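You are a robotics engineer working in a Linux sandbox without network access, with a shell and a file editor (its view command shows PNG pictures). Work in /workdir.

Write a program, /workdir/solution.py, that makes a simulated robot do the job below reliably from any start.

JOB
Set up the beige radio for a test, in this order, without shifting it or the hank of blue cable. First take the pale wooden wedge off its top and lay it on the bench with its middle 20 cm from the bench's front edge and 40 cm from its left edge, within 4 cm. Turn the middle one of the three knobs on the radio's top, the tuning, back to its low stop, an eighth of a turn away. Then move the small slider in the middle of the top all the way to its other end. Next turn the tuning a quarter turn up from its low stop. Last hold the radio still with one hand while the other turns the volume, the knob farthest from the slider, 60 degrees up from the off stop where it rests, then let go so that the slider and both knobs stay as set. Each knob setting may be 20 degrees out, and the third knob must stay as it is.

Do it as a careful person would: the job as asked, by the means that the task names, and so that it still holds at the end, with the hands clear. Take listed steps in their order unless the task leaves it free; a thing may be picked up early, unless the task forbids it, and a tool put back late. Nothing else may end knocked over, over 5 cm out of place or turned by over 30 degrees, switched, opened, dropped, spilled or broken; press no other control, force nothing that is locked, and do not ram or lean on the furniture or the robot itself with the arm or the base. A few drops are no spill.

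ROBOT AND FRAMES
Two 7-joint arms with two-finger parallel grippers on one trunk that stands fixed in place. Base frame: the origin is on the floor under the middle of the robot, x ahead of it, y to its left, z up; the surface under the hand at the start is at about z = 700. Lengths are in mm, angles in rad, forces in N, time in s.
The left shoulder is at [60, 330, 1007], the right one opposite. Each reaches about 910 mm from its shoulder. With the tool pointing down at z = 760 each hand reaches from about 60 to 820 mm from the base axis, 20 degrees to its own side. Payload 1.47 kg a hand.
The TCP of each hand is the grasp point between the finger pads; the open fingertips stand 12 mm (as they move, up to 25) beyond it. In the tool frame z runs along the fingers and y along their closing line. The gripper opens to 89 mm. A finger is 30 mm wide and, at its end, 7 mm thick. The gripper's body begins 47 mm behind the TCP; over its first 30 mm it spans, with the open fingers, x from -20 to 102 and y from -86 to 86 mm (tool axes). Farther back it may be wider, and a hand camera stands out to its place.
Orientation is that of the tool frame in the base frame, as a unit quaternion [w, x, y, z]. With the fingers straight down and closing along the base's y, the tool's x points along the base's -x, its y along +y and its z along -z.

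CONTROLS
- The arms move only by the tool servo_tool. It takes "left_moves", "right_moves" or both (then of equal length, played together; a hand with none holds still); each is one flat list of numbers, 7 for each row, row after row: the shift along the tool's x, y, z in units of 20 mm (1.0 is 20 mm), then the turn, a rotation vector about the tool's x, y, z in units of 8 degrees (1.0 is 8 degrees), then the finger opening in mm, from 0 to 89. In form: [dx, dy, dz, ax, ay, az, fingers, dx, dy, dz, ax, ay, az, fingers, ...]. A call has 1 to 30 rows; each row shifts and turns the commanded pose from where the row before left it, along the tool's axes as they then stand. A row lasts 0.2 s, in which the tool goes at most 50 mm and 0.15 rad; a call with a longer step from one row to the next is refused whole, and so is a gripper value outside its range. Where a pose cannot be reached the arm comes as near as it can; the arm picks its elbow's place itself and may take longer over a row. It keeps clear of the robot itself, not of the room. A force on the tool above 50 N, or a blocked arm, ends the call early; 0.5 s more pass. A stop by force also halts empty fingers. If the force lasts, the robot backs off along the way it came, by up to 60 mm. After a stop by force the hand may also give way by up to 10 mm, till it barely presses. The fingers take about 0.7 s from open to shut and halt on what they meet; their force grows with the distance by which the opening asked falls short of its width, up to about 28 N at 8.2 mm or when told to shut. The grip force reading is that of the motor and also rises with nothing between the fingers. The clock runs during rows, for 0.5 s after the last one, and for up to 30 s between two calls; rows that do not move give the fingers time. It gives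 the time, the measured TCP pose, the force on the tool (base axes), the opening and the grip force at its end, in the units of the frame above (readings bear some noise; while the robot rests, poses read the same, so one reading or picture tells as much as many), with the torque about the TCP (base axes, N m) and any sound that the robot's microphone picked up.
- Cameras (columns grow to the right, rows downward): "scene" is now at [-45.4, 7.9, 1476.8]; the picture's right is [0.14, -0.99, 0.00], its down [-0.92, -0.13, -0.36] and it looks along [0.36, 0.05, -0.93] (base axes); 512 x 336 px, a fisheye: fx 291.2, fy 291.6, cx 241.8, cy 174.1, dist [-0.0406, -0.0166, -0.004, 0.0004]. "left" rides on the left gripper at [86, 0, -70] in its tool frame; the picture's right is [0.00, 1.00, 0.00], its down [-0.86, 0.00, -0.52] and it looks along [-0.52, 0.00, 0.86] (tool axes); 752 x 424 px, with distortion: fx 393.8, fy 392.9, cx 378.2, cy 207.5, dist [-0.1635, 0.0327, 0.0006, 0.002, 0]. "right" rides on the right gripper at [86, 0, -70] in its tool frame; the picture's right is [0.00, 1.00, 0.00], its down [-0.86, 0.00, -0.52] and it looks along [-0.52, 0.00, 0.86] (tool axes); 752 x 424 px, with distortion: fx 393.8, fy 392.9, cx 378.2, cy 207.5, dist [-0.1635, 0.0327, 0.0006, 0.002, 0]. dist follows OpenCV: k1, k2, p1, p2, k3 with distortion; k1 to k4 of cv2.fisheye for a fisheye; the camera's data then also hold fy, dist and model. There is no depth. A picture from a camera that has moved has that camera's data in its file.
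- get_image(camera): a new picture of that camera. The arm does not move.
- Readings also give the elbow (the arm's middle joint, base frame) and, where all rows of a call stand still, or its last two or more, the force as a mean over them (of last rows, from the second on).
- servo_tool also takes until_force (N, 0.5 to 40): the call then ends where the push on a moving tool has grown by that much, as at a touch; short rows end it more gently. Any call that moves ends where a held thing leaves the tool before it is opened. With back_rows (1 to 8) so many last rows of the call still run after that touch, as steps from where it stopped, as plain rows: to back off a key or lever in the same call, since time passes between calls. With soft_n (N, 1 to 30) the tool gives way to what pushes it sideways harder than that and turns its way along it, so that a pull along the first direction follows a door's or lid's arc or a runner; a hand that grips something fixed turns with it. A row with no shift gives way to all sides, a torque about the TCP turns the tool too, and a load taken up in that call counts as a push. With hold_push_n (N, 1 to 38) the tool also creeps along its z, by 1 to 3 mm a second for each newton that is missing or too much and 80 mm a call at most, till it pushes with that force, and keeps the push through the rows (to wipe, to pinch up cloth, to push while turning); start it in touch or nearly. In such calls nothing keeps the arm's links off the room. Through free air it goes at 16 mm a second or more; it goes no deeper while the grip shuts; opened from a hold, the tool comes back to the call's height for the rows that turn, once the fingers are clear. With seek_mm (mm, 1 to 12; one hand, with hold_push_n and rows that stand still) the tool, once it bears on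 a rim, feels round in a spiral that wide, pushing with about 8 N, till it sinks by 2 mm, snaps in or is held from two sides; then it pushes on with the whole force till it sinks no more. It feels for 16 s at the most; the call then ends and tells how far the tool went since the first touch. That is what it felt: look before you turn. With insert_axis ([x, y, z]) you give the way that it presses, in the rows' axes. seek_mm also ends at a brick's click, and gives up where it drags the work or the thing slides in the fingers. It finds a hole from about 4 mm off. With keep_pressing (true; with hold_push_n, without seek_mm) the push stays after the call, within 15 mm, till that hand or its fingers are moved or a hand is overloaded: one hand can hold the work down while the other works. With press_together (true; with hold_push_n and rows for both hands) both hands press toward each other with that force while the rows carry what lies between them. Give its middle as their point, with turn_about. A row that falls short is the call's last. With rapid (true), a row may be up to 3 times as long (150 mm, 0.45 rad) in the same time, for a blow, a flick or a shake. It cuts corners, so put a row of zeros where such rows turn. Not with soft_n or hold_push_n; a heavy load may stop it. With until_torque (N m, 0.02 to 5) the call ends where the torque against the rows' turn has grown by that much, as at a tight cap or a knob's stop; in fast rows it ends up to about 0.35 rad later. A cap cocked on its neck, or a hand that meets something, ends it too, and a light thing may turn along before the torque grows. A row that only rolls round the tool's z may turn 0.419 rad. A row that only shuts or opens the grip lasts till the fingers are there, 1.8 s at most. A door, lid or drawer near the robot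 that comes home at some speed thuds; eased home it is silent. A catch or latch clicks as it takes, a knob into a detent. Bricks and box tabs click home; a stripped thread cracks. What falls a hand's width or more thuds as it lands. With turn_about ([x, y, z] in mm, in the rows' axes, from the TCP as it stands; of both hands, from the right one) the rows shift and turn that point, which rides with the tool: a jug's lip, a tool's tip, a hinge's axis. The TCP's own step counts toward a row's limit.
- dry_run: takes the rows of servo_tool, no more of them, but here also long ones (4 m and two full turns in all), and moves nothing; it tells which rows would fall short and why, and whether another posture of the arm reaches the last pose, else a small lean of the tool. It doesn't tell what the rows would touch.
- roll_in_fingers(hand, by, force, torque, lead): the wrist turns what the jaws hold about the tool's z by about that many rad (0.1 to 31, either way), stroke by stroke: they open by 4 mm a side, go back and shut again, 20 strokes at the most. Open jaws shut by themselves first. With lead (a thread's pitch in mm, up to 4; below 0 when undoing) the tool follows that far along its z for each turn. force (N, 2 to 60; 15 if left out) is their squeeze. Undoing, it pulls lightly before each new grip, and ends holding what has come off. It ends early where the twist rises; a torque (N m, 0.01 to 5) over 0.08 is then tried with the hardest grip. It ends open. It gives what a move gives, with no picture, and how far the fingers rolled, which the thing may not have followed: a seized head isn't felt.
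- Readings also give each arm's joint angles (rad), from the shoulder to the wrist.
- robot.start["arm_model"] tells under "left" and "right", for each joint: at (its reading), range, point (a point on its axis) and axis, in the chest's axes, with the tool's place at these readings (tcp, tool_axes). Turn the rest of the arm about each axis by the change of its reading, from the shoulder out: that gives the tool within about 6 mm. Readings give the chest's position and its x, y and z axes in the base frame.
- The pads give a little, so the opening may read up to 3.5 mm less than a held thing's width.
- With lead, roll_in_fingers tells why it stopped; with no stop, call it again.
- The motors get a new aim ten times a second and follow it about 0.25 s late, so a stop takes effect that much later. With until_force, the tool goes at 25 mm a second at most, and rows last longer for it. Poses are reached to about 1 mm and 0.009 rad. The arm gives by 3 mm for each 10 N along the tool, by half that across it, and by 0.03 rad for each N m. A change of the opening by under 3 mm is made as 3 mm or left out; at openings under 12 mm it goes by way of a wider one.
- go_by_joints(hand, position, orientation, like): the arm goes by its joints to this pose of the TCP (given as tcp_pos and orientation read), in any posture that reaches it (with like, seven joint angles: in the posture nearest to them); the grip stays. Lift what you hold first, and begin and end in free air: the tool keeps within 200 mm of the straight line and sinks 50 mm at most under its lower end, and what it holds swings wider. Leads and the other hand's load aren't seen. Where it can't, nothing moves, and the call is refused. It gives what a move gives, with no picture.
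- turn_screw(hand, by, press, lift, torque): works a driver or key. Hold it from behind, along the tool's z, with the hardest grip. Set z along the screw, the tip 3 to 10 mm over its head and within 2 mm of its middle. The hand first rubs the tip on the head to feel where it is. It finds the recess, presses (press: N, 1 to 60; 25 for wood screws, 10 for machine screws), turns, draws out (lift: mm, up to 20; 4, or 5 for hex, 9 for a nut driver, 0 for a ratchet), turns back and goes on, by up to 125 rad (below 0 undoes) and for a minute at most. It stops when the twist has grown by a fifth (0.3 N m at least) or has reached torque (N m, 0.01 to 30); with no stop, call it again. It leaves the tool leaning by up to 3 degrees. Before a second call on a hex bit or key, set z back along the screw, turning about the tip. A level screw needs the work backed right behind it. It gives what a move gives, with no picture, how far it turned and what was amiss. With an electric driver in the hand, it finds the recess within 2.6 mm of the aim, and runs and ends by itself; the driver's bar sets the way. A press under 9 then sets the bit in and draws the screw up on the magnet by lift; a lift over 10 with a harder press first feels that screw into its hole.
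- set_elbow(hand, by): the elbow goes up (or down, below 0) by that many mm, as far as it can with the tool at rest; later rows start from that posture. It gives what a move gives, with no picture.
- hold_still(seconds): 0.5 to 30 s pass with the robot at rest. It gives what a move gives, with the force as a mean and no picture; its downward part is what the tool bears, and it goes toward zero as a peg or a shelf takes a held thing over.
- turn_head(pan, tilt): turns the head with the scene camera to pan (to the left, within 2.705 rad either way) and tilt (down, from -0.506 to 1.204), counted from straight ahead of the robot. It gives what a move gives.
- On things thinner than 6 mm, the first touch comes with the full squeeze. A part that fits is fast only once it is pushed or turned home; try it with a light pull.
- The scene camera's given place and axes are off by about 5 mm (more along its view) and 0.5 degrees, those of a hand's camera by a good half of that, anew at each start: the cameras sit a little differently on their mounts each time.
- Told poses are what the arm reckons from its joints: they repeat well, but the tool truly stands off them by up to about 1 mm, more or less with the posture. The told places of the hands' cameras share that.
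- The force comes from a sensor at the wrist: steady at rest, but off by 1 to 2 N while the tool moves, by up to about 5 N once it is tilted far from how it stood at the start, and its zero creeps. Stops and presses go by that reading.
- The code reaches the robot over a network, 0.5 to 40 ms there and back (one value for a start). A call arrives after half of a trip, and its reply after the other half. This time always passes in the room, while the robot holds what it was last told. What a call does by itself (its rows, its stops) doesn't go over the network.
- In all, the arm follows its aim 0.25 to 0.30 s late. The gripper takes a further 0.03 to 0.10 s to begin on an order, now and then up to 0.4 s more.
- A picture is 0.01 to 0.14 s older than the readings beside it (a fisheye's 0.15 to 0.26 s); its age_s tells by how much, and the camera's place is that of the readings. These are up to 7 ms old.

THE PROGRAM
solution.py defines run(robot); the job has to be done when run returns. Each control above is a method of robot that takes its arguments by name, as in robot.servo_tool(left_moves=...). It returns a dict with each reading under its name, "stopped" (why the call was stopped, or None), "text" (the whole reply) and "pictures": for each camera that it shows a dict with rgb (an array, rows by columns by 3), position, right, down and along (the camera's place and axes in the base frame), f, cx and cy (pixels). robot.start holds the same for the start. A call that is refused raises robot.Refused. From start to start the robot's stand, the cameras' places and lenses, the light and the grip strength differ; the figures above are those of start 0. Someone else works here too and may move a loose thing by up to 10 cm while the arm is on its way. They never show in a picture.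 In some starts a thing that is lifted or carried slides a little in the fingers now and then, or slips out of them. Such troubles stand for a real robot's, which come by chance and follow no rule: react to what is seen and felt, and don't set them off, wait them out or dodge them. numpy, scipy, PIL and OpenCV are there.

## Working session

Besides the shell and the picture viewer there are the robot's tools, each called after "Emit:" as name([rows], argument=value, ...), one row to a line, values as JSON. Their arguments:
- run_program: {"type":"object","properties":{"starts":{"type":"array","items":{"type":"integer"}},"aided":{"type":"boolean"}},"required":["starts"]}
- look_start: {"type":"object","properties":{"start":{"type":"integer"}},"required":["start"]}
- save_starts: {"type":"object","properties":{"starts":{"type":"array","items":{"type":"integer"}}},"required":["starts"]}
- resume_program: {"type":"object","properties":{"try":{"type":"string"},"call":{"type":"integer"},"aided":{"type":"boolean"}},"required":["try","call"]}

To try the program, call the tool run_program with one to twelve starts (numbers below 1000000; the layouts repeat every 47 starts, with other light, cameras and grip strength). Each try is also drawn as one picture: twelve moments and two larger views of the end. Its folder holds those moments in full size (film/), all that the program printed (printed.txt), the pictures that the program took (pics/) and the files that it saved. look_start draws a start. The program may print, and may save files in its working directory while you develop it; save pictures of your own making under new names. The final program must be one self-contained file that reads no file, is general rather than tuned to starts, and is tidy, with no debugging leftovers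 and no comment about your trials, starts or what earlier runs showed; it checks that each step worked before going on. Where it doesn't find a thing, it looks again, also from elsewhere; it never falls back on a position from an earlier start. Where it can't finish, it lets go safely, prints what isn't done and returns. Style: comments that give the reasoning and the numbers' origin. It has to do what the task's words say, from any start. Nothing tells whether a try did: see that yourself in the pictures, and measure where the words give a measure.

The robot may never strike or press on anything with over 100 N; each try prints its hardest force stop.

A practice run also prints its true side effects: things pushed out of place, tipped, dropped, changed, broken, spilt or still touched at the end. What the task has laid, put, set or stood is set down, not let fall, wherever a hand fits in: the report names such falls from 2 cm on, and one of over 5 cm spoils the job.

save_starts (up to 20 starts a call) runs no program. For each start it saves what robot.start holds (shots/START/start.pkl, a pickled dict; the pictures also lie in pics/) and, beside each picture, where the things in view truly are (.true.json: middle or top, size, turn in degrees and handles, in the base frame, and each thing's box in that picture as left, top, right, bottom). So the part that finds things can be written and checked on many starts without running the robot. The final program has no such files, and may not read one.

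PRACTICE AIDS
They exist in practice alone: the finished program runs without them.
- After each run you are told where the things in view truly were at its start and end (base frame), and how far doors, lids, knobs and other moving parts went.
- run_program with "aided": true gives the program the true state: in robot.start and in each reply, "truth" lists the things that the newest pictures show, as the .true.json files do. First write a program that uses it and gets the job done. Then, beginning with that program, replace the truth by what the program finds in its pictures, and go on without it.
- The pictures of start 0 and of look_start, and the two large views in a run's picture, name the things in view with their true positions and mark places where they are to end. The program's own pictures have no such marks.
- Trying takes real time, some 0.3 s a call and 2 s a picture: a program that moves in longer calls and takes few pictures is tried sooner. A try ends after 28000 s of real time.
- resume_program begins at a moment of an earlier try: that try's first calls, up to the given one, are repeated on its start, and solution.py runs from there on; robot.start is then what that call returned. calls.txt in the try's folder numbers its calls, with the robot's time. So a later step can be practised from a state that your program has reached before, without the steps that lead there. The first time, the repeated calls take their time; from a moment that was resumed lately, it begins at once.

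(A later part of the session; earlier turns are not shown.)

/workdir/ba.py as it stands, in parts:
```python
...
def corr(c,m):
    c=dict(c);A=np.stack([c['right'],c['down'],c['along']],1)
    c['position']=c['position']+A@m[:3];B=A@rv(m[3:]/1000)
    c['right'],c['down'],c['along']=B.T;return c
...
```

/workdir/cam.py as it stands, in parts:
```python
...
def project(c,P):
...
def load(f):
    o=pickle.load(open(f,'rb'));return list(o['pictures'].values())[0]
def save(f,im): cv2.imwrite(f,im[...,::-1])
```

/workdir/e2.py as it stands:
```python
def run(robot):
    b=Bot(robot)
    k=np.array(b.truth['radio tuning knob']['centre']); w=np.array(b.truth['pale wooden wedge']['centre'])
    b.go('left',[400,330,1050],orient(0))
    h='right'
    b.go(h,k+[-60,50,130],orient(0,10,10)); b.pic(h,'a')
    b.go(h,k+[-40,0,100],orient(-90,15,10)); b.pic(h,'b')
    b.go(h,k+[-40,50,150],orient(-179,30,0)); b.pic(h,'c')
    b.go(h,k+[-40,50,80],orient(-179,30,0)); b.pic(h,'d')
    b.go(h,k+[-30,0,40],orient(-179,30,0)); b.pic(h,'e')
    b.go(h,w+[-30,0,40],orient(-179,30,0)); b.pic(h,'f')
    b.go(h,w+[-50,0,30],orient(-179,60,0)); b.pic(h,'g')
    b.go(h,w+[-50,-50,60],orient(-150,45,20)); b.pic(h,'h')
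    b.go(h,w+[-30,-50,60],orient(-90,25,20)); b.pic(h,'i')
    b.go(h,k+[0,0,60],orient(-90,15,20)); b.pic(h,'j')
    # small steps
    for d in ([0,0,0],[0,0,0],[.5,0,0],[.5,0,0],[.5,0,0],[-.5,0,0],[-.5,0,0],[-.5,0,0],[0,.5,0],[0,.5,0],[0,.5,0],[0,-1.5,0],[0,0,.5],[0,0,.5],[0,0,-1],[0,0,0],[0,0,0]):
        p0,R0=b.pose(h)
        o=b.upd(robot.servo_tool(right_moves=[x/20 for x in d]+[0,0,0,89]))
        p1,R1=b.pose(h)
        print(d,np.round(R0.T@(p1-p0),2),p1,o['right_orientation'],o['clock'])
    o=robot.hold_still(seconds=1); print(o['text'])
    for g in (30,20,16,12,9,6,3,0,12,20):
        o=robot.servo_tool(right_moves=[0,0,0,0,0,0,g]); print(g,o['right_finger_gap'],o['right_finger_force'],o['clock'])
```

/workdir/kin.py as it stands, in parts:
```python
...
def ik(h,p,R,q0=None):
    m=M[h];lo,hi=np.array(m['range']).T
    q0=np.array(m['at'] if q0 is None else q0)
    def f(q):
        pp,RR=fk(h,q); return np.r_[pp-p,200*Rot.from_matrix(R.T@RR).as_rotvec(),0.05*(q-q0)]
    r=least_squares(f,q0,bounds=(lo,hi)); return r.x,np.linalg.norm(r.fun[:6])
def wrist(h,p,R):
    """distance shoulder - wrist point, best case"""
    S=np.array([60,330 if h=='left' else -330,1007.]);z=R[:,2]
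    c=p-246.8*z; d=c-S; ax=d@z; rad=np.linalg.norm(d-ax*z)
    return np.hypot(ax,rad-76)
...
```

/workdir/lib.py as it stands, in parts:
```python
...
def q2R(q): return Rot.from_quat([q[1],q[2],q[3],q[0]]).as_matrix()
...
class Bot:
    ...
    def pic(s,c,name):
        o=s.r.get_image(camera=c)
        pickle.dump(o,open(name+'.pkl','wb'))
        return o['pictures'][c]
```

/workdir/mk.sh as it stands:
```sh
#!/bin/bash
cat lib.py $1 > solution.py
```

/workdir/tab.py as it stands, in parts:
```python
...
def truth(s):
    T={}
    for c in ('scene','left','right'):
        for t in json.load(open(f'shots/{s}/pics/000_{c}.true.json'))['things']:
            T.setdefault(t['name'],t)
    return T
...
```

View /workdir/v/a.png

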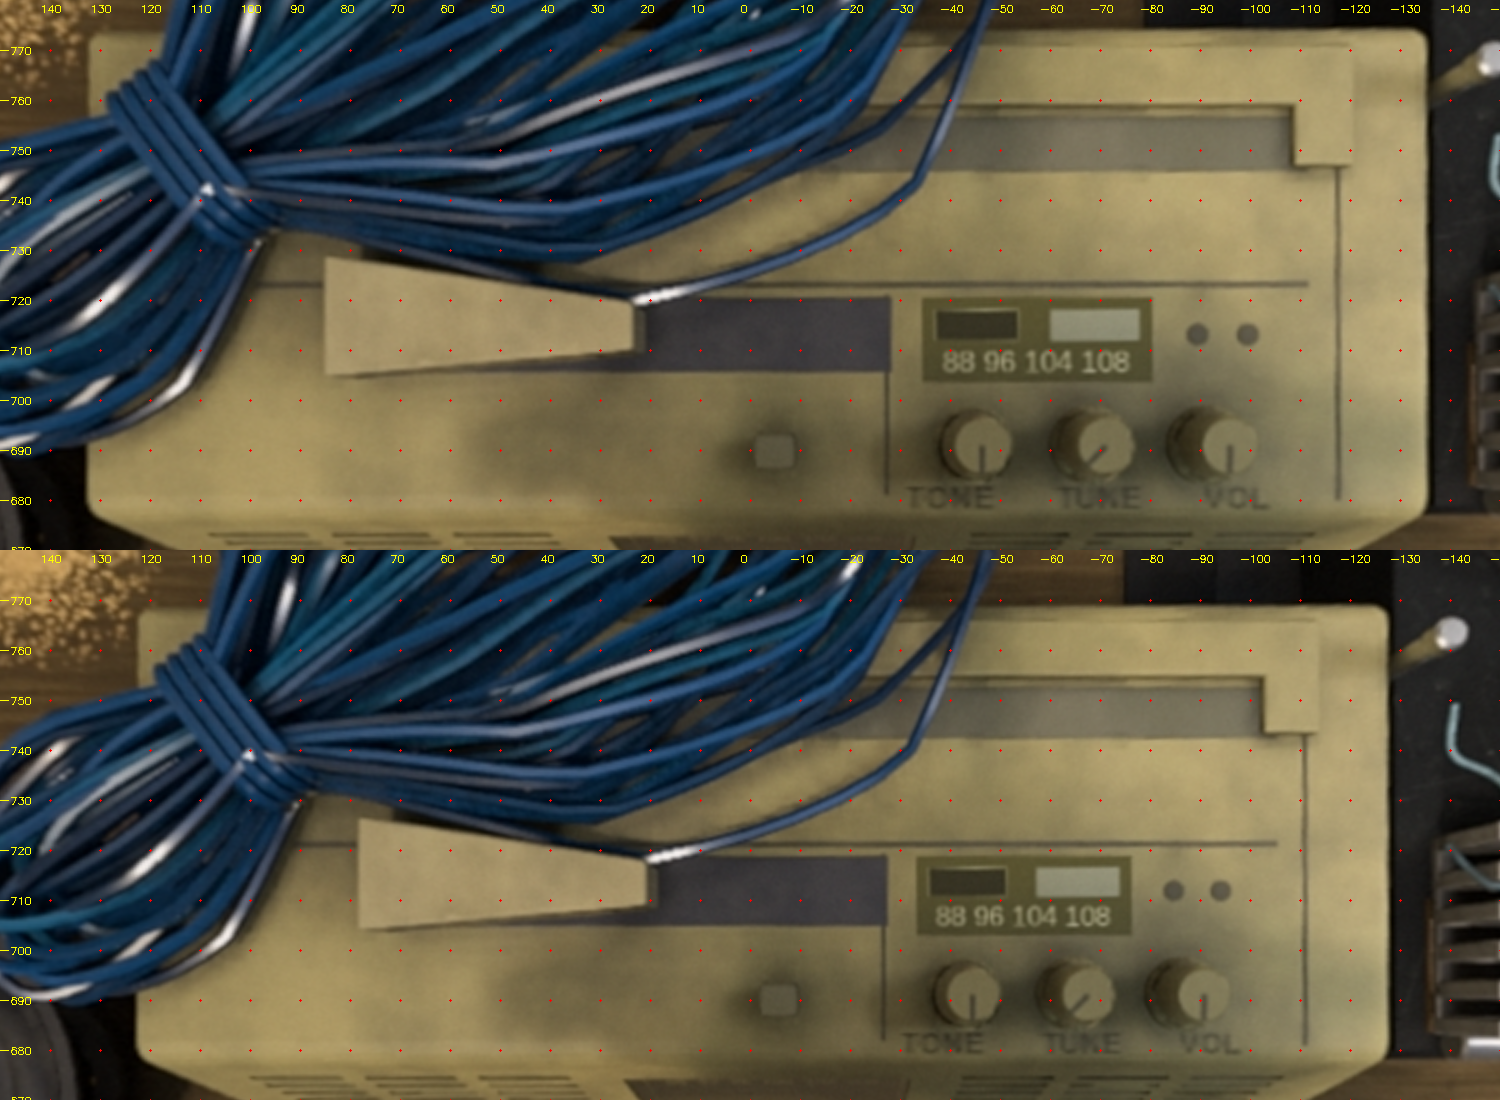

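View /workdir/v/b.png

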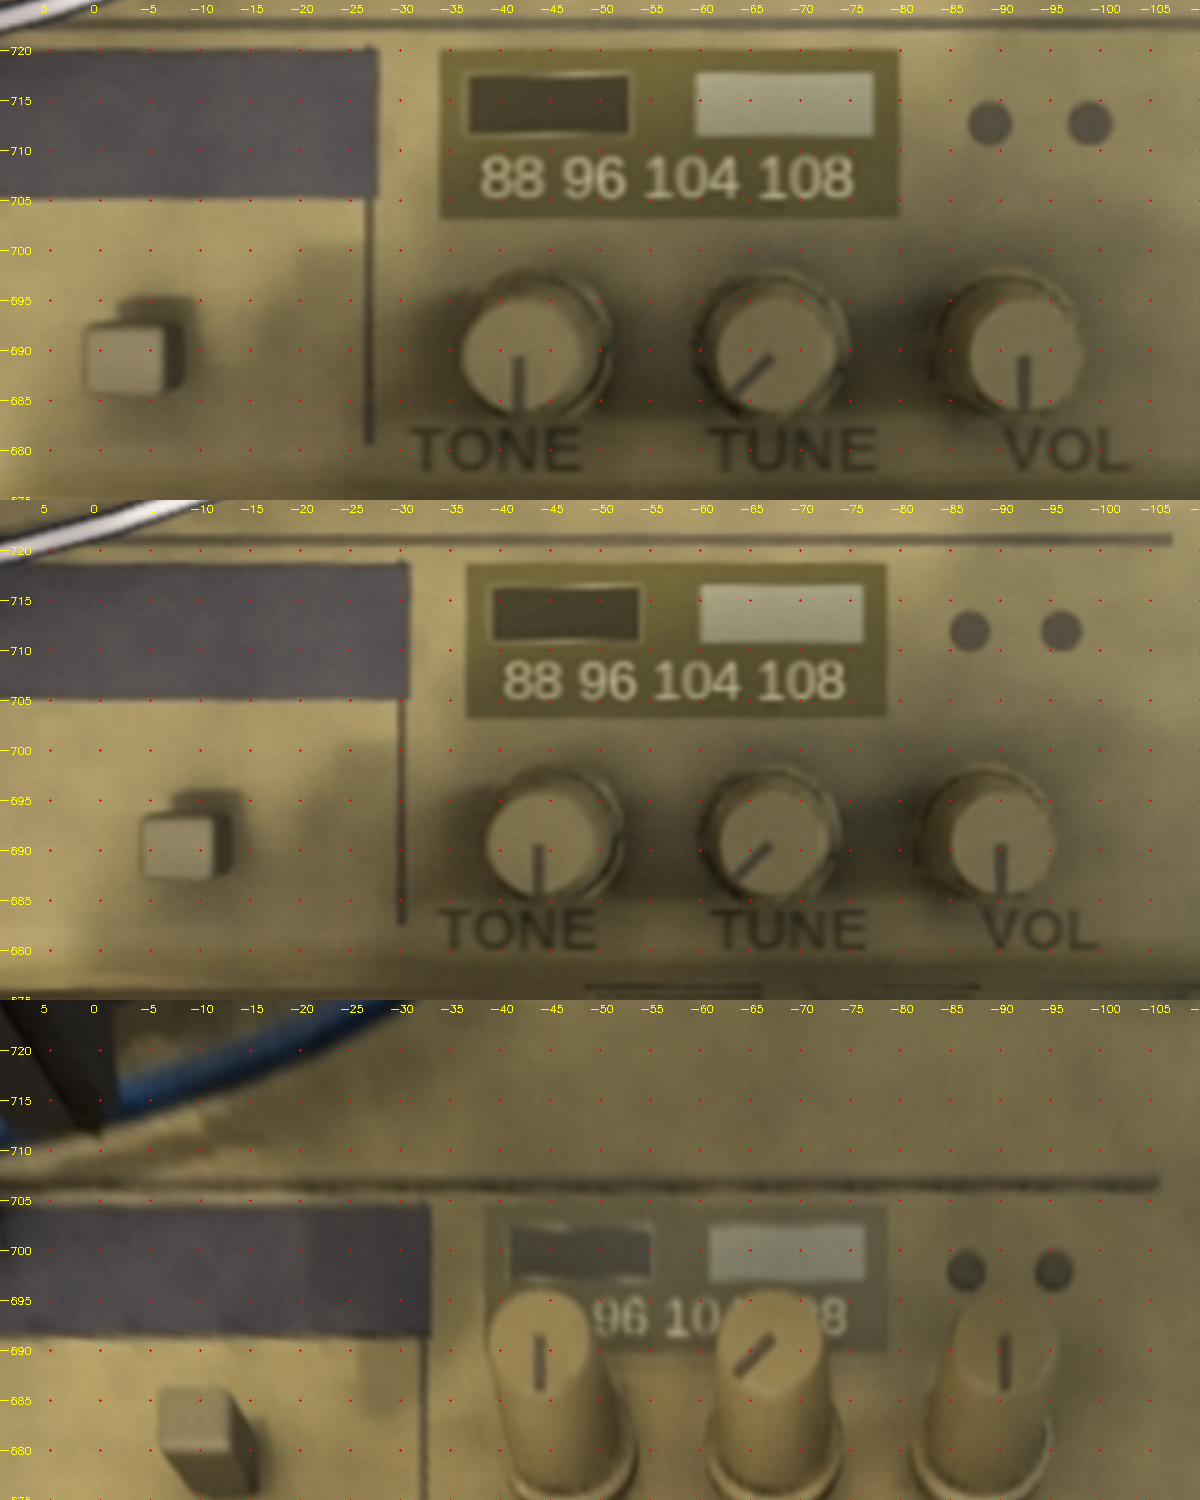

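```bash
cd /workdir; cat > t.py <<'EOF'
from ba import *
from lib import q2R
m=np.load('m2.npy')
out=[]
for f in ('runs/003_start2/g.pkl','runs/004_start2/e.pkl'):
    o=pickle.load(open(f,'rb'));c=corr(o['pictures']['right'],m);p=np.array(o['right_tcp_pos']);R=q2R(o['right_orientation'])
    print(o['right_finger_gap'],R.T@(c['position']-p))
    s=10
    Z,Y=np.meshgrid(np.arange(35,-25,-1/s),np.arange(-70,70,1/s),indexing='ij')
    P=p+np.stack([np.full_like(Z,15),Y,Z],-1)@R.T
    uv=project(c,P).astype(np.float32);im=cv2.remap(c['rgb'],uv[...,0],uv[...,1],cv2.INTER_CUBIC)
    im=(255*(im/255.)**0.45).astype(np.uint8)
    for z in range(-20,35,5):
        cv2.putText(im,str(z),(2,(35-z)*s+4),0,0.4,(255,0,0))
        for y in range(-65,70,5): cv2.circle(im,((y+70)*s,(35-z)*s),1,(255,0,0),-1); cv2.putText(im,str(y),((y+70)*s-8,12),0,0.4,(255,0,0))
    out.append(im)
save('v/a.png',np.vstack(out))
EOF
python3 t.py
```

```text
Traceback (most recent call last):
  File "/workdir/t.py", line 6, in <module>
    o=pickle.load(open(f,'rb'));c=corr(o['pictures']['right'],m);p=np.array(o['right_tcp_pos']);R=q2R(o['right_orientation'])
                                                                            ~^^^^^^^^^^^^^^^^^
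KeyError: 'right_tcp_pos'
```

View /workdir/v/a.png

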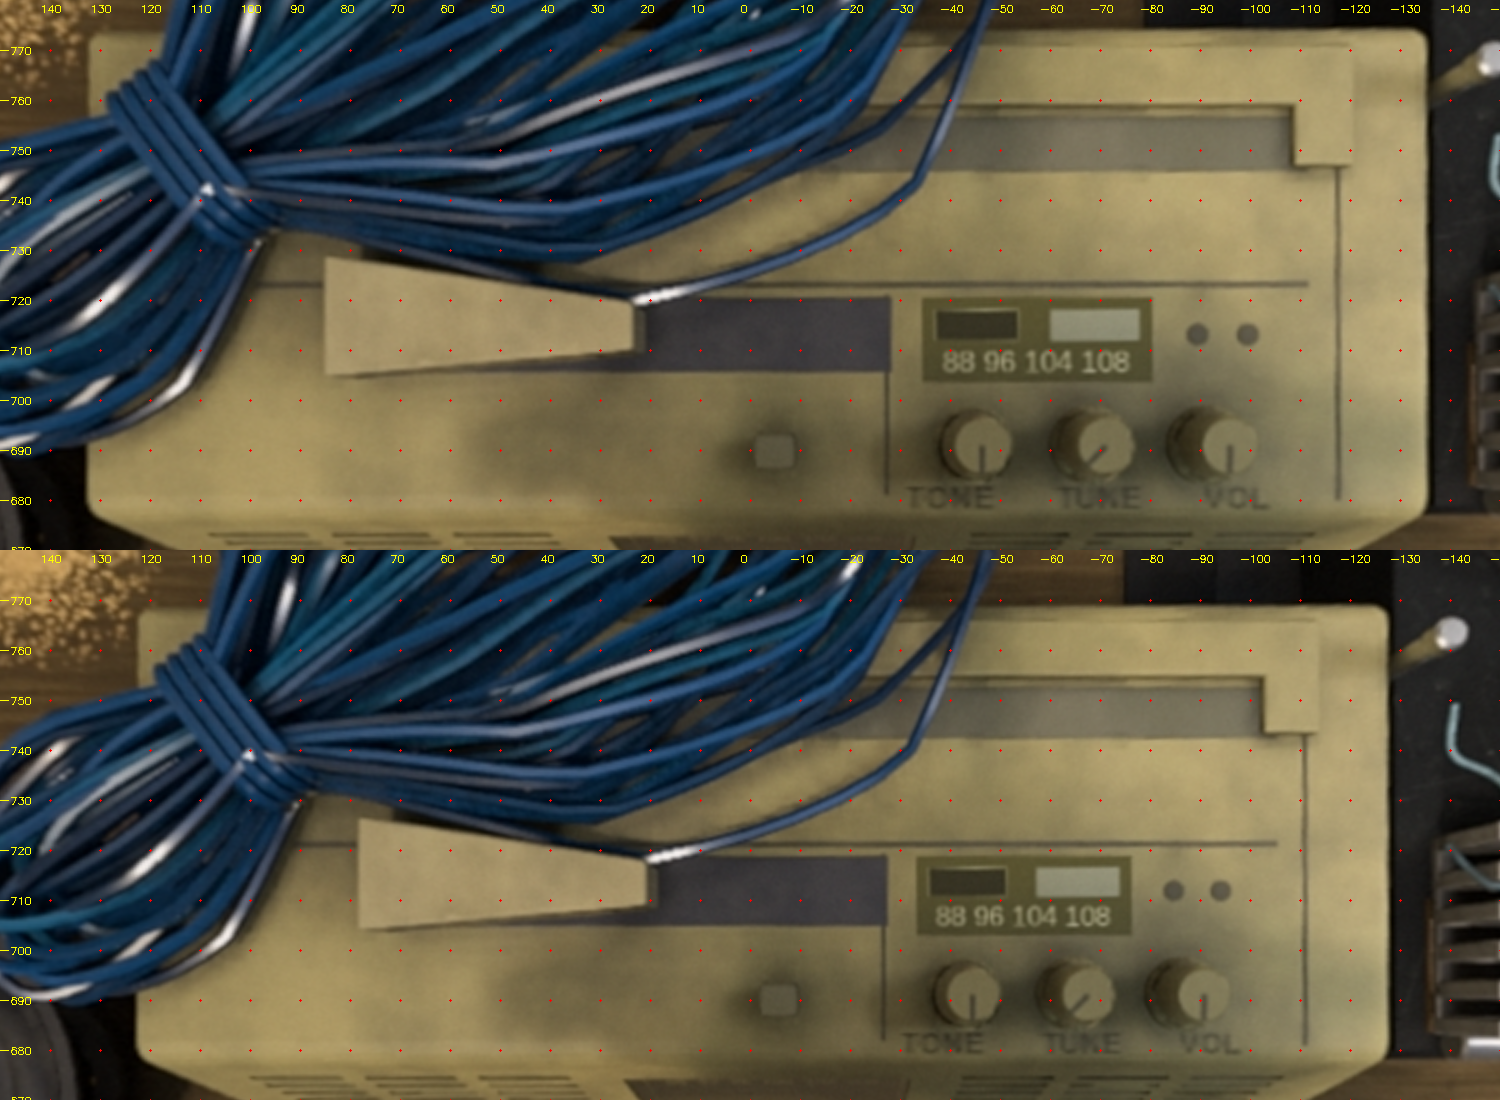

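```bash
cd /workdir; cat > t.py <<'EOF'
from ba import *
from lib import q2R
m=np.load('m2.npy')
out=[]
for f in ('runs/003_start2/g.pkl','runs/004_start2/e.pkl'):
    o=pickle.load(open(f,'rb'));c=dict(o['pictures']['right']);print(o.keys(),o['text'][:300])
    c.update(position=np.array([86,0,-70.]),right=np.array([0,1.,0]),down=np.array([-.8563,0,-.5165]),along=np.array([-.5165,0,.8563]));c=corr(c,m)
    s=10
    Z,Y=np.meshgrid(np.arange(35,-15,-1/s),np.arange(-70,70,1/s),indexing='ij')
    P=np.stack([np.full_like(Z,15),Y,Z],-1)
    uv=project(c,P).astype(np.float32);im=cv2.remap(c['rgb'],uv[...,0],uv[...,1],cv2.INTER_CUBIC)
    im=(255*(im/255.)**0.45).astype(np.uint8)
    for z in range(-10,35,5):
        cv2.putText(im,str(z),(2,(35-z)*s+4),0,0.4,(255,0,0))
        for y in range(-65,70,5): cv2.circle(im,((y+70)*s,(35-z)*s),1,(255,0,0),-1); cv2.putText(im,str(y),((y+70)*s-8,12),0,0.4,(255,0,0))
    out.append(im)
save('v/a.png',np.vstack(out))
EOF
python3 t.py
```

```text
dict_keys(['stopped', 'text', 'taken', 'truth', 'pictures']) taken
dict_keys(['stopped', 'text', 'taken', 'truth', 'pictures']) taken
```

View /workdir/v/a.png

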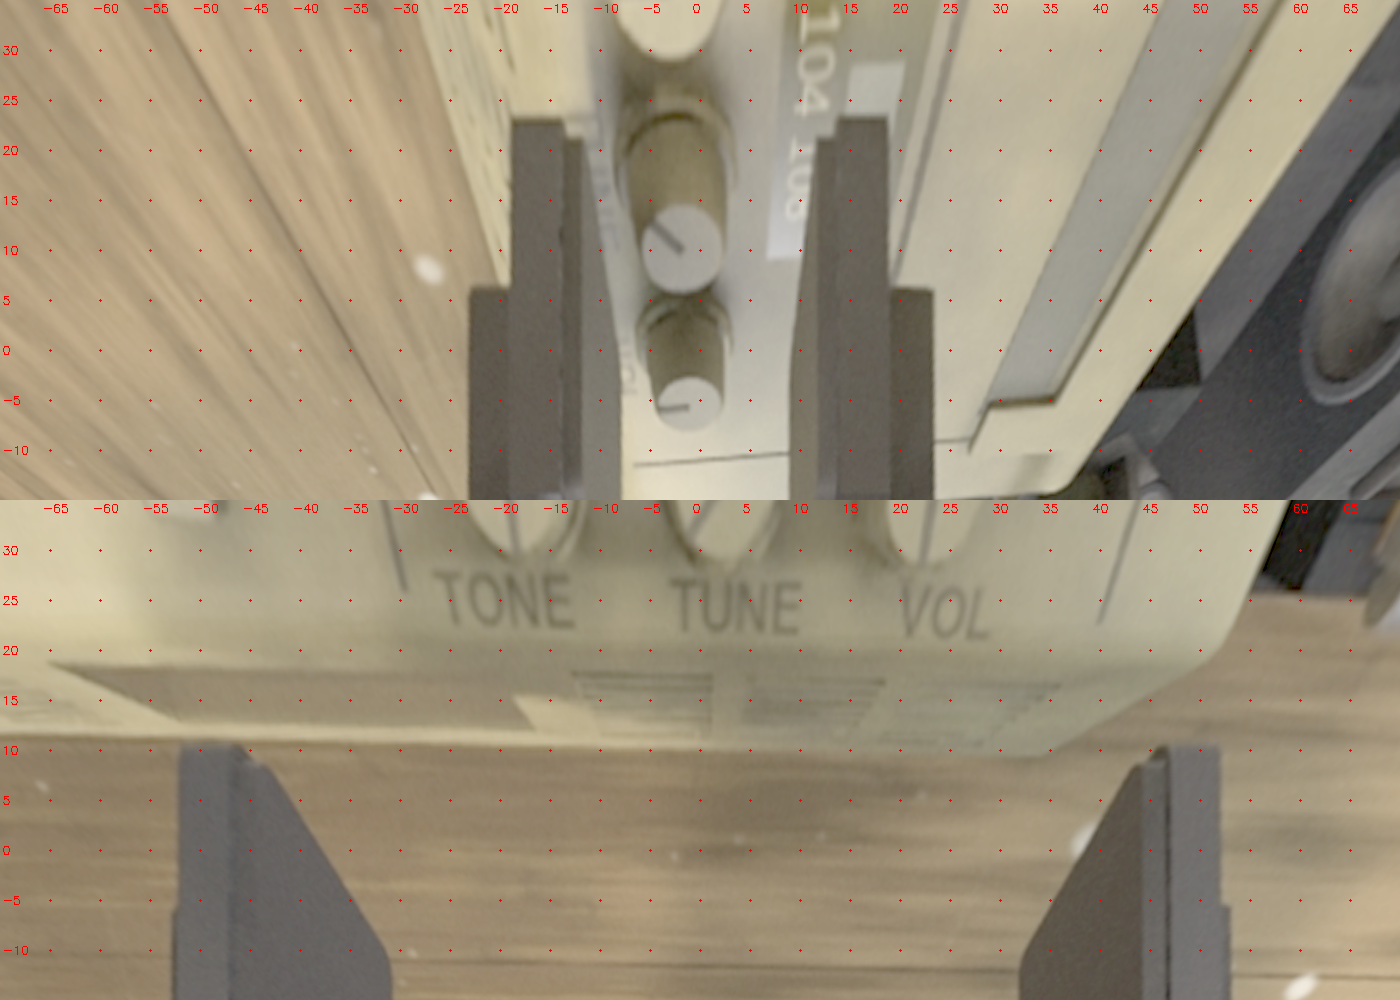

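```bash
cd /workdir; cat > lib.py <<'EOF'
import numpy as np, cv2, pickle
from scipy.spatial.transform import Rotation as Rot
np.set_printoptions(precision=2,suppress=True,linewidth=200)
def q2R(q): return Rot.from_quat([q[1],q[2],q[3],q[0]]).as_matrix()
def rv(v): return Rot.from_rotvec(np.asarray(v,float)).as_matrix()
DOWN=np.diag([-1.,1,-1])
def orient(roll,lean=0,azim=0):
    """roll: about vertical (deg, ccw from above), lean toward azim (deg)"""
    a=np.radians(azim)
    return rv(np.radians(lean)*np.array([np.sin(a),-np.cos(a),0]))@rv([0,0,np.radians(roll)])@DOWN
def up(lean,yaw=0): return orient(yaw+180,lean,yaw)
def tipz(gap): return 12+np.sqrt(55**2-(gap/2-9)**2)-42.04
def at_corner(p,R,gap): return np.asarray(p,float)-R@np.array([-15,0,tipz(gap)])
class Bot:
    def __init__(s,robot):
        s.r=robot; s.last=robot.start
        s.gap={h:float(min(89,round(robot.start[h+'_finger_gap']))) for h in('left','right')}
        s.truth={}
        s.upd(robot.start)
        s.cmd={h:s.pose(h) for h in s.gap}
    def upd(s,o):
        if 'clock' in o: s.last=o
        for t in o.get('truth',[]) or []: s.truth[t['name']]=t
        return o
    def pose(s,h): return np.array(s.last[h+'_tcp_pos'],float),q2R(s.last[h+'_orientation'])
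    def path(s,h,poses,gap=None,tag='',**kw):
        if gap is not None: s.gap[h]=gap
        for i in range(0,len(poses),30):
            rows=[];p0,R0=s.cmd[h]
            for p,R in poses[i:i+30]:
                rows+=list(R0.T@(p-p0)/20)+list(np.degrees(Rot.from_matrix(R0.T@R).as_rotvec())/8)+[s.gap[h]];p0,R0=p,R
            o=s.upd(s.r.servo_tool(**{h+'_moves':[float(x) for x in rows]},**kw))
            s.cmd[h]=(p0,R0)
            if o['stopped']: s.cmd[h]=s.pose(h);break
        p1,R1=s.pose(h)
        print(f"{tag} {h[0]} t={o['clock']} p {p1} err {p1-p0} ang {np.degrees(Rot.from_matrix(R1@R0.T).as_rotvec())} F {o.get(h+'_mean force',o[h+'_force'])} T {o[h+'_wrist_torque']} gap {o[h+'_finger_gap']} {o[h+'_finger_force']} stop {o['stopped']}", [k+str(o[k]) for k in o if 'sound' in k] or '')
        return o
    def go(s,h,p,R=None,gap=None,step=40,astep=0.13,rest=0,**kw):
        p0,R0=s.cmd[h]
        if R is None: R=R0
        p=np.array(p,float)
        d=Rot.from_matrix(R0.T@R).as_rotvec()
        n=max(1,int(np.ceil(max(np.linalg.norm(p-p0)/step,np.linalg.norm(d)/astep))))
        return s.path(h,[(p0+(p-p0)*t,R0@rv(d*t)) for t in np.arange(1,n+1)/n]+[(p,R)]*rest,gap,**kw)
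    def by(s,h,d,**kw): return s.go(h,s.cmd[h][0]+d,**kw)
    def grip(s,h,gap,rest=2,**kw): return s.path(h,[s.cmd[h]]*(1+rest),gap,tag='grip',**kw)
    def swing(s,h,c,deg,dstep=3,rest=2,**kw):
        p0,R0=s.cmd[h];n=int(np.ceil(abs(deg)/dstep));P=[]
        for t in np.arange(1,n+1)/n:
            Q=rv([0,0,np.radians(deg*t)]);P.append((c+Q@(p0-c),Q@R0))
        return s.path(h,P+[P[-1]]*rest,tag=f'swing{deg}',**kw)
    def pic(s,c,name):
        o=s.upd(s.r.get_image(camera=c)); o['last']={k:v for k,v in s.last.items() if k!='pictures'}
        pickle.dump(o,open(name+'.pkl','wb'))
        print('  pic',name,{n.split()[1]:t['now'] for n,t in s.truth.items() if 'now' in t and 'radio' in n},s.truth.get('portable radio',{}).get('centre'))
        return o['pictures'][c]
EOF
cat > e3.py <<'EOF'
def run(robot):
    b=Bot(robot)
    k=np.array(b.truth['radio tuning knob']['centre']); w=np.array(b.truth['pale wooden wedge']['centre'])
    k[2]=800;k[0]-=0.3
    b.go('left',[400,330,1050],orient(0))
    h='right'
    b.go(h,k+[-150,0,200],orient(-90,20,10))
    R=up(35)
    b.go(h,k+[-60,0,120],R,gap=16,rest=2); b.pic(h,'a')
    print(b.last['right_joint angles'])
    b.go(h,at_corner(k+[0,90,8],R,16),R,rest=2)
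    o=b.by(h,[0,0,-14],step=1,until_force=2); print(o['text'])
    print('corner',b.pose(h)[0]+b.pose(h)[1]@[-15,0,tipz(16)])
    b.grip(h,16)
    b.by(h,[0,0,5],rest=2)
    b.by(h,[0,0,20],rest=2)
    R=up(35,-15)
    b.go(h,at_corner(k+[0,0,20]-3*np.array([np.cos(-.26),np.sin(-.26),0]),R,16),R,rest=2); b.pic(h,'b')
    b.by(h,[0,0,-17.5],step=2,until_force=2,rest=2); b.pic(h,'c')
    b.grip(h,12);b.grip(h,8); b.pic(h,'d')
    for i in range(3):
        b.swing(h,k,10); b.pic(h,f'e{i}')
    b.grip(h,16); b.pic(h,'f')
    b.swing(h,k,-30); b.pic(h,'g')
    b.grip(h,8)
    for i in range(3):
        b.swing(h,k,10); b.pic(h,f'h{i}')
    b.grip(h,16)
    b.by(h,[0,0,30]); b.pic(h,'i')
EOF
./mk.sh e3.py
```

```text
(no output)
```

Emit:
run_program(starts=[3], aided=true)

```text
start 3: the program ran to its end; ended at 42 s after 36 calls; force stops 0; side effects: none; picture: runs/005_start3/film.png
truly, at the start (base frame, mm): pale wooden wedge middle [816.0, 50.0, 806.0], turned -90.0 degrees; repair bench top top [765.0, -152.0, 700.0], turned -90.0 degrees; radio tuning knob middle [791.0, -67.0, 806.0], turned to 45.0 degrees (shut 0.0, open 270.0); radio mode slider middle [790.0, -5.0, 803.0], slid to 0.0 (shut 0.0, open 12.0); portable radio middle [815.0, -4.0, 756.0], turned -90.0 degrees; radio volume knob middle [791.0, -90.0, 806.0], turned to 0.0 degrees (shut 0.0, open 270.0)
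truly, at the end (base frame, mm): pale wooden wedge middle [816.0, 51.0, 806.0], turned -90.0 degrees; repair bench top top [765.0, -152.0, 700.0], turned -90.0 degrees; radio tuning knob middle [792.0, -66.0, 806.0], turned to -0.0 degrees (shut 0.0, open 270.0); radio mode slider middle [791.0, -4.0, 803.0], slid to 0.0 (shut 0.0, open 12.0); portable radio middle [816.0, -3.0, 756.0], turned -90.0 degrees; radio volume knob middle [792.0, -89.0, 806.0], turned to 0.0 degrees (shut 0.0, open 270.0); radio tone knob middle [792.0, -43.0, 806.0], turned to 0.2 degrees (shut 0.0, open 270.0); amplifier board middle [806.0, -203.0, 766.0], turned -90.0 degrees; blue cable hank middle [883.0, 57.0, 762.0], turned -90.0 degrees; blue amplifier lead middle [851.0, -191.0, 754.0]; small transformer middle [918.0, -207.0, 763.0], turned -132.0 degrees; three-inch woofer middle [849.0, -256.0, 767.0], turned -78.0 degrees; square speaker box middle [855.0, -247.0, 726.0], turned -90.0 degrees; terminal tag middle [814.0, -282.0, 751.0], turned -40.0 degrees; small dusty driver middle [1001.0, -139.0, 775.0], turned -130.0 degrees; red crocodile clip middle [932.0, -246.0, 753.0], turned 118.0 degrees
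truly, parts that move: radio tuning knob turns from 0 (shut) to 270 (open) degrees: 45 at the start, -0 to 45.9 on the way, -0 at the end; radio mode slider slides from 0 (shut) to 12 (open) mm: 0 at the start, 0 to 0 on the way, 0 at the end; radio volume knob turns from 0 (shut) to 270 (open) degrees: 0 at the start, 0 to 0 on the way, 0 at the end; radio tone knob turns from 0 (shut) to 270 (open) degrees: 0 at the start, 0 to 0.2 on the way, 0.2 at the end; left bench drawer slides from 0 (shut) to 280 (open) mm: 0 at the start, 0 to 0 on the way, 0 at the end
} [815.0, -4.0, 756.0]
swing10 r t=25.3 p [785.5 -66.9 831.9] err [-0.19 -0.33  0.36] ang [-0.2   0.64 -0.  ] F [-2.44, -1.37, 1.18] T [0.03, 0.15, 0.0] gap 12.0 14.7 stop None 
  pic e0 {'tuning': 36.2, 'mode': 0.0, 'volume': 0.0, 'tone': 0.0} [815.0, -4.0, 756.0]
swing10 r t=27.1 p [785.3 -68.  832.1] err [-0.4  -0.56  0.56] ang [-0.19  0.3  -0.25] F [0.41, -2.33, 0.28] T [-0.05, 0.14, -0.01] gap 12.0 14.6 stop None 
  pic e1 {'tuning': 26.6, 'mode': 0.0, 'volume': 0.0, 'tone': 0.0} [815.0, -4.0, 756.0]
swing10 r t=28.9 p [785.6 -69.  832.1] err [-0.25 -0.69  0.56] ang [-0.18  0.12 -0.35] F [0.02, -2.83, 1.37] T [-0.15, 0.09, -0.02] gap 12.0 11.8 stop None 
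  pic e2 {'tuning': 17.0, 'mode': 0.0, 'volume': 0.0, 'tone': 0.0} [815.0, -4.0, 756.0]
grip r t=30.3 p [785.1 -68.1 830.9] err [-0.75  0.21 -0.64] ang [-0.24  0.11  0.23] F [0.46, -0.63, 0.7] T [-0.04, 0.1, 0.0] gap 15.6 0.0 stop None 
  pic f {'tuning': 15.8, 'mode': 0.0, 'volume': 0.0, 'tone': 0.0} [815.0, -4.0, 756.0]
swing-30 r t=33.2 p [785.5 -65.1 831.6] err [-0.35  0.6   0.06] ang [0.06 0.39 0.07] F [0.04, -1.78, 0.91] T [0.01, 0.1, 0.01] gap 15.2 0.1 stop None 
  pic g {'tuning': 15.6, 'mode': 0.0, 'volume': 0.0, 'tone': 0.0} [815.0, -4.0, 756.0]
grip r t=34.8 p [785.4 -65.2 831.6] err [-0.45  0.5   0.06] ang [-0.05  0.37  0.02] F [0.52, -1.34, 0.49] T [0.06, 0.08, 0.02] gap 12.0 11.6 stop None 
swing10 r t=36.6 p [785.4 -66.4 831.5] err [-0.29  0.17 -0.04] ang [-0.18  0.31 -0.11] F [-2.14, -1.97, 0.83] T [-0.02, 0.15, 0.0] gap 12.0 11.8 stop None 
  pic h0 {'tuning': 5.7, 'mode': 0.0, 'volume': 0.0, 'tone': 0.0} [815.0, -4.0, 756.0]
swing10 r t=38.4 p [785.3 -67.2 831.7] err [-0.4   0.24  0.16] ang [-0.41  0.4   0.04] F [-1.66, -2.67, 0.99] T [-0.1, 0.16, -0.05] gap 12.0 11.5 stop None 
  pic h1 {'tuning': -0.0, 'mode': 0.0, 'volume': 0.0, 'tone': 0.0} [816.0, -4.0, 756.0]
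swing10 r t=40.2 p [785.5 -68.7 831.9] err [-0.35 -0.39  0.36] ang [ 0.07  0.51 -0.14] F [-0.15, -2.68, 0.12] T [-0.12, 0.11, -0.07] gap 11.6 11.0 stop None 
  pic h2 {'tuning': -0.0, 'mode': 0.0, 'volume': 0.0, 'tone': 0.0} [816.0, -4.0, 756.0]
grip r t=41.6 p [785.3 -67.4 831.7] err [-0.55  0.91  0.16] ang [ 0.07  0.51 -0.14] F [0.61, -0.77, 0.17] T [-0.03, 0.12, 0.0] gap 15.6 0.0 stop None 
 r t=42.3 p [785.1 -67.8 859.2] err [-0.75  0.51 -2.34] ang [-0.03  0.39 -0.18] F [0.7, 0.4, -0.4] T [-0.04, 0.08, -0.01] gap 15.6 0.1 stop None 
  pic i {'tuning': -0.0, 'mode': 0.0, 'volume': 0.0, 'tone': 0.2} [816.0, -3.0, 756.0]
```

```bash
cd /workdir; head -52 runs/005_start3/printed.txt | grep -v '^left\|^chest\|^head' | cut -c1-330; python3 -c "
from cam import *
ims=[cv2.resize(load(f'runs/005_start3/{n}.pkl')['rgb'][170:400,230:530],None,fx=1.7,fy=1.7,interpolation=cv2.INTER_CUBIC) for n in ('b','c','d','e2','f','i')]
save('v/a.png',np.vstack([np.hstack(ims[i:i+3]) for i in (0,3)]))
"
```

```text
 l t=1.8 p [ 399.7  330.1 1050.3] err [-0.3  0.1  0.3] ang [-0.23  0.11  0.  ] F [0.0, 0.1, 0.4] T [-0.02, -0.01, 0.01] gap 88.7 0.1 stop None 
 r t=5.1 p [640.6 -66.9 999.1] err [-0.1  0.1 -0.9] ang [ 0.2   0.23 -0.04] F [0.5, 0.0, 0.1] T [0.0, 0.08, 0.01] gap 88.7 0.1 stop None 
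 r t=8.6 p [730.4 -66.6 919.1] err [-0.3  0.4 -0.9] ang [-0.   -0.06  0.  ] F [0.97, -0.09, 0.3] T [0.0, 0.1, 0.0] gap 15.6 0.1 stop None 
  pic a {'tuning': 45.0, 'mode': 0.0, 'volume': 0.0, 'tone': 0.0} [815.0, -4.0, 756.0]
[1.054, 0.75, -0.791, 1.607, 0.48, 0.431, 0.178]
 r t=10.4 p [788.7  23.7 836.7] err [ 0.02  0.7  -0.34] ang [-0.   -0.02  0.  ] F [1.21, 0.53, 0.24] T [0.01, 0.12, 0.01] gap 15.6 0.1 stop None 
 r t=13.1 p [788.4  23.7 829.1] err [-0.28  0.7   6.06] ang [-0.   -0.17  0.  ] F [0.9, -0.1, 0.8] T [0.01, 0.1, 0.02] gap 15.6 0.1 stop stopped in row 11 (right hand): the force on the tool changed by as much as was asked; the commanded pose now lies on the row's line, as far along as the tool got 
clock: 13.1
right_tcp_pos: [788.4, 23.7, 829.1]
right_orientation: [0.0, 0.953, 0.0, 0.302]
right_force: [0.9, -0.1, 0.8]
right_wrist_torque: [0.01, 0.1, 0.02]
right_finger_gap: 15.6
right_finger_force: 0.1
right_joint angles: [0.862, 1.204, -0.702, 0.991, 0.471, 0.574, 0.4]
right_elbow: [273.0, -133.1, 1074.1]
right joints allow a turn about the tool's z of: [2.793, -4.014]
stopped in row 11 (right hand): the force on the tool changed by as much as was asked; the commanded pose now lies on the row's line, as far along as the tool got
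corner [790.51  23.7  800.06]
grip r t=14.2 p [788.4  23.7 829.1] err [0. 0. 0.] ang [0. 0. 0.] F [0.64, -0.17, 0.62] T [0.02, 0.11, 0.02] gap 15.6 0.1 stop None 
 r t=15.4 p [788.3  23.4 834.2] err [-0.1 -0.3  0.1] ang [0. 0. 0.] F [0.79, -0.11, 0.25] T [0.01, 0.11, 0.01] gap 15.6 0.1 stop None 
 r t=16.6 p [788.4  23.  854. ] err [ 0.  -0.7 -0.1] ang [0. 0. 0.] F [0.65, -0.19, 0.47] T [0.02, 0.12, 0.01] gap 15.6 0.1 stop None 
 r t=18.2 p [785.8 -65.4 849.4] err [-0.05  0.3   0.36] ang [0.23 0.25 0.25] F [0.54, -0.47, 0.26] T [0.02, 0.13, 0.0] gap 15.6 0.1 stop None 
  pic b {'tuning': 45.0, 'mode': 0.0, 'volume': 0.0, 'tone': 0.0} [815.0, -4.0, 756.0]
 r t=20.9 p [785.8 -66.2 831.1] err [-0.05 -0.5  -0.44] ang [0.16 0.26 0.11] F [0.39, -1.18, 0.59] T [-0.01, 0.1, 0.0] gap 15.2 0.1 stop None 
  pic c {'tuning': 45.0, 'mode': 0.0, 'volume': 0.0, 'tone': 0.0} [815.0, -4.0, 756.0]
grip r t=22.1 p [785.7 -66.  831.3] err [-0.15 -0.3  -0.24] ang [0.16 0.26 0.11] F [0.13, -1.08, 0.54] T [0.01, 0.11, 0.02] gap 12.7 1.3 stop None 
grip r t=23.5 p [785.3 -66.1 831.9] err [-0.55 -0.4   0.36] ang [0.04 0.24 0.06] F [-0.6, -0.81, 0.96] T [0.0, 0.14, 0.01] gap 12.0 14.5 stop None 
  pic d {'tuning': 45.9, 'mode': -0.0, 'volume': 0.0, 'tone': 0.0} [815.0, -4.0, 756.0]
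swing10 r t=25.3 p [785.5 -66.9 831.9] err [-0.19 -0.33  0.36] ang [-0.2   0.64 -0.  ] F [-2.44, -1.37, 1.18] T [0.03, 0.15, 0.0] gap 12.0 14.7 stop None 
  pic e0 {'tuning': 36.2, 'mode': 0.0, 'volume': 0.0, 'tone': 0.0} [815.0, -4.0, 756.0]
swing10 r t=27.1 p [785.3 -68.  832.1] err [-0.4  -0.56  0.56] ang [-0.19  0.3  -0.25] F [0.41, -2.33, 0.28] T [-0.05, 0.14, -0.01] gap 12.0 14.6 stop None 
  pic e1 {'tuning': 26.6, 'mode': 0.0, 'volume': 0.0, 'tone': 0.0} [815.0, -4.0, 756.0]
swing10 r t=28.9 p [785.6 -69.  832.1] err [-0.25 -0.69  0.56] ang [-0.18  0.12 -0.35] F [0.02, -2.83, 1.37] T [-0.15, 0.09, -0.02] gap 12.0 11.8 stop None 
  pic e2 {'tuning': 17.0, 'mode': 0.0, 'volume': 0.0, 'tone': 0.0} [815.0, -4.0, 756.0]
grip r t=30.3 p [785.1 -68.1 830.9] err [-0.75  0.21 -0.64] ang [-0.24  0.11  0.23] F [0.46, -0.63, 0.7] T [-0.04, 0.1, 0.0] gap 15.6 0.0 stop None 
  pic f {'tuning': 15.8, 'mode': 0.0, 'volume': 0.0, 'tone': 0.0} [815.0, -4.0, 756.0]
swing-30 r t=33.2 p [785.5 -65.1 831.6] err [-0.35  0.6   0.06] ang [0.06 0.39 0.07] F [0.04, -1.78, 0.91] T [0.01, 0.1, 0.01] gap 15.2 0.1 stop None 
  pic g {'tuning': 15.6, 'mode': 0.0, 'volume': 0.0, 'tone': 0.0} [815.0, -4.0, 756.0]
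grip r t=34.8 p [785.4 -65.2 831.6] err [-0.45  0.5   0.06] ang [-0.05  0.37  0.02] F [0.52, -1.34, 0.49] T [0.06, 0.08, 0.02] gap 12.0 11.6 stop None 
swing10 r t=36.6 p [785.4 -66.4 831.5] err [-0.29  0.17 -0.04] ang [-0.18  0.31 -0.11] F [-2.14, -1.97, 0.83] T [-0.02, 0.15, 0.0] gap 12.0 11.8 stop None 
```

View /workdir/v/a.png

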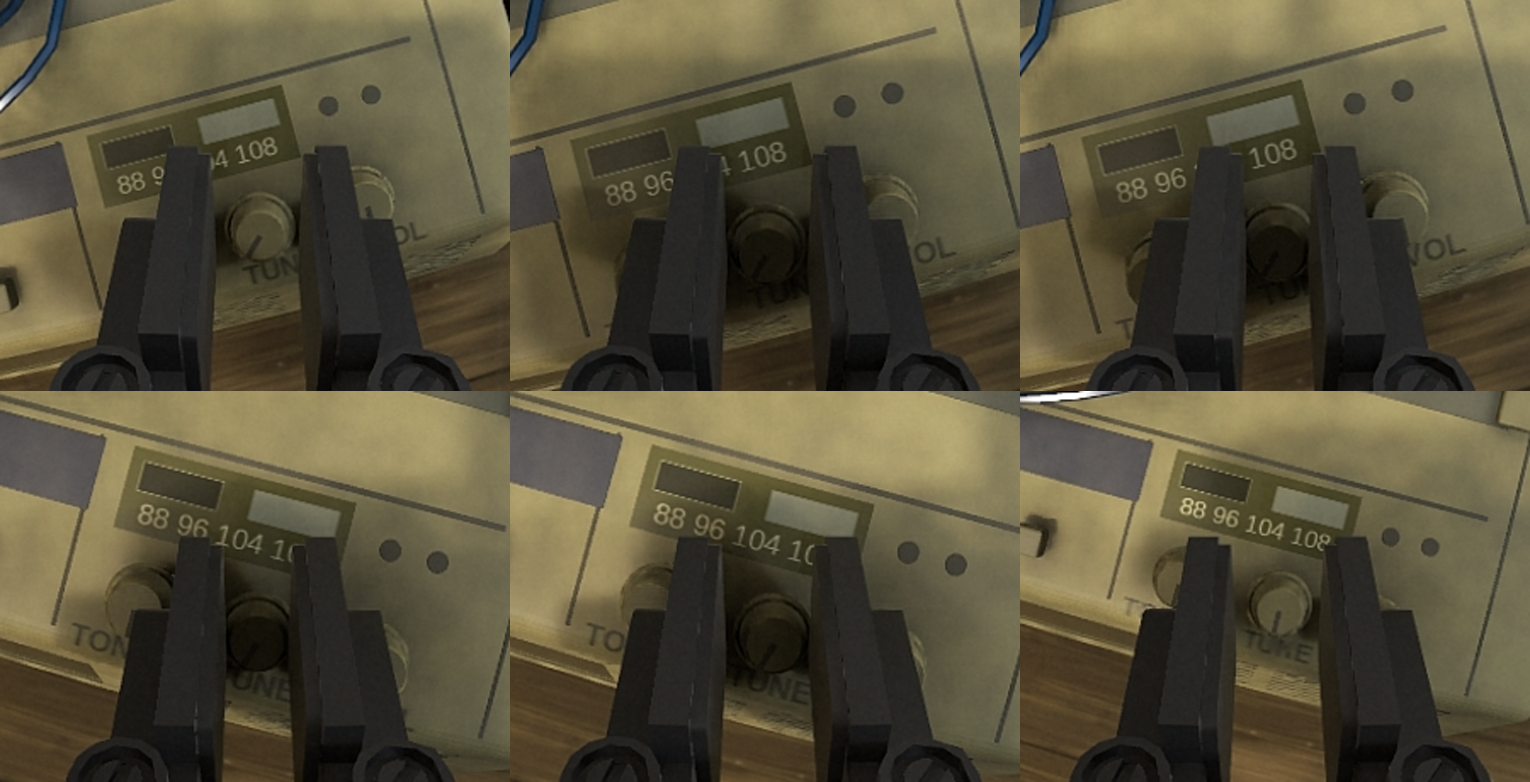

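```bash
cd /workdir; cat > t.py <<'EOF'
from kin import *
for k in ([791,-67,803],[791,-90,803],[691,-17,803],[741,-117,803]):
  print(k)
  for L in (35,40,45,50):
    print(L,[(a,round(wrist('right',at_corner(k,up(L,a),14),up(L,a)))) for a in (45,55,65,70,75,80,85,90,100)])
k=[791,-67,803]
q=[1.054, 0.75, -0.791, 1.607, 0.48, 0.431, 0.178]
for a in (0,20,40,50,60,70,80):
    q,e=ik('right',at_corner(k,up(45,a),14),up(45,a),q);print(a,q,round(e,1))
EOF
python3 t.py
```

```text
[791, -67, 803]
35 [(45, 584), (55, 596), (65, 612), (70, 621), (75, 631), (80, 642), (85, 653), (90, 665), (100, 690)]
40 [(45, 570), (55, 584), (65, 602), (70, 612), (75, 623), (80, 636), (85, 649), (90, 662), (100, 690)]
45 [(45, 558), (55, 573), (65, 592), (70, 604), (75, 617), (80, 630), (85, 645), (90, 660), (100, 691)]
50 [(45, 549), (55, 564), (65, 585), (70, 597), (75, 611), (80, 626), (85, 642), (90, 658), (100, 693)]
[791, -90, 803]
35 [(45, 578), (55, 591), (65, 607), (70, 617), (75, 627), (80, 638), (85, 650), (90, 662), (100, 687)]
40 [(45, 565), (55, 579), (65, 597), (70, 608), (75, 620), (80, 632), (85, 646), (90, 659), (100, 688)]
45 [(45, 553), (55, 568), (65, 589), (70, 601), (75, 614), (80, 628), (85, 642), (90, 657), (100, 689)]
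50 [(45, 543), (55, 559), (65, 581), (70, 594), (75, 609), (80, 624), (85, 640), (90, 657), (100, 691)]
[691, -17, 803]
35 [(45, 506), (55, 515), (65, 529), (70, 537), (75, 547), (80, 556), (85, 567), (90, 578), (100, 603)]
40 [(45, 492), (55, 502), (65, 517), (70, 527), (75, 537), (80, 548), (85, 561), (90, 573), (100, 601)]
45 [(45, 480), (55, 491), (65, 507), (70, 518), (75, 529), (80, 542), (85, 555), (90, 569), (100, 600)]
50 [(45, 470), (55, 481), (65, 499), (70, 510), (75, 522), (80, 536), (85, 551), (90, 567), (100, 600)]
[741, -117, 803]
35 [(45, 523), (55, 537), (65, 554), (70, 564), (75, 574), (80, 585), (85, 597), (90, 609), (100, 634)]
40 [(45, 510), (55, 525), (65, 544), (70, 555), (75, 567), (80, 580), (85, 593), (90, 607), (100, 636)]
45 [(45, 499), (55, 515), (65, 536), (70, 548), (75, 561), (80, 575), (85, 590), (90, 606), (100, 638)]
50 [(45, 489), (55, 506), (65, 529), (70, 542), (75, 557), (80, 572), (85, 589), (90, 605), (100, 640)]
0 [ 0.89  1.02 -0.64  1.47  0.55  0.1   0.18] 0.0
20 [ 0.39  0.87 -0.01  1.54  0.32 -0.05 -0.28] 0.0
40 [-0.04  0.93  0.48  1.5   0.18  0.07 -0.75] 0.0
50 [-0.15  1.    0.62  1.43  0.14  0.22 -0.94] 0.0
60 [-0.21  1.07  0.71  1.32  0.11  0.41 -1.11] 0.0
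70 [-0.22  1.15  0.75  1.15  0.08  0.63 -1.25] 0.0
80 [-0.16  1.27  0.77  0.88  0.05  0.9  -1.38] 0.0
```

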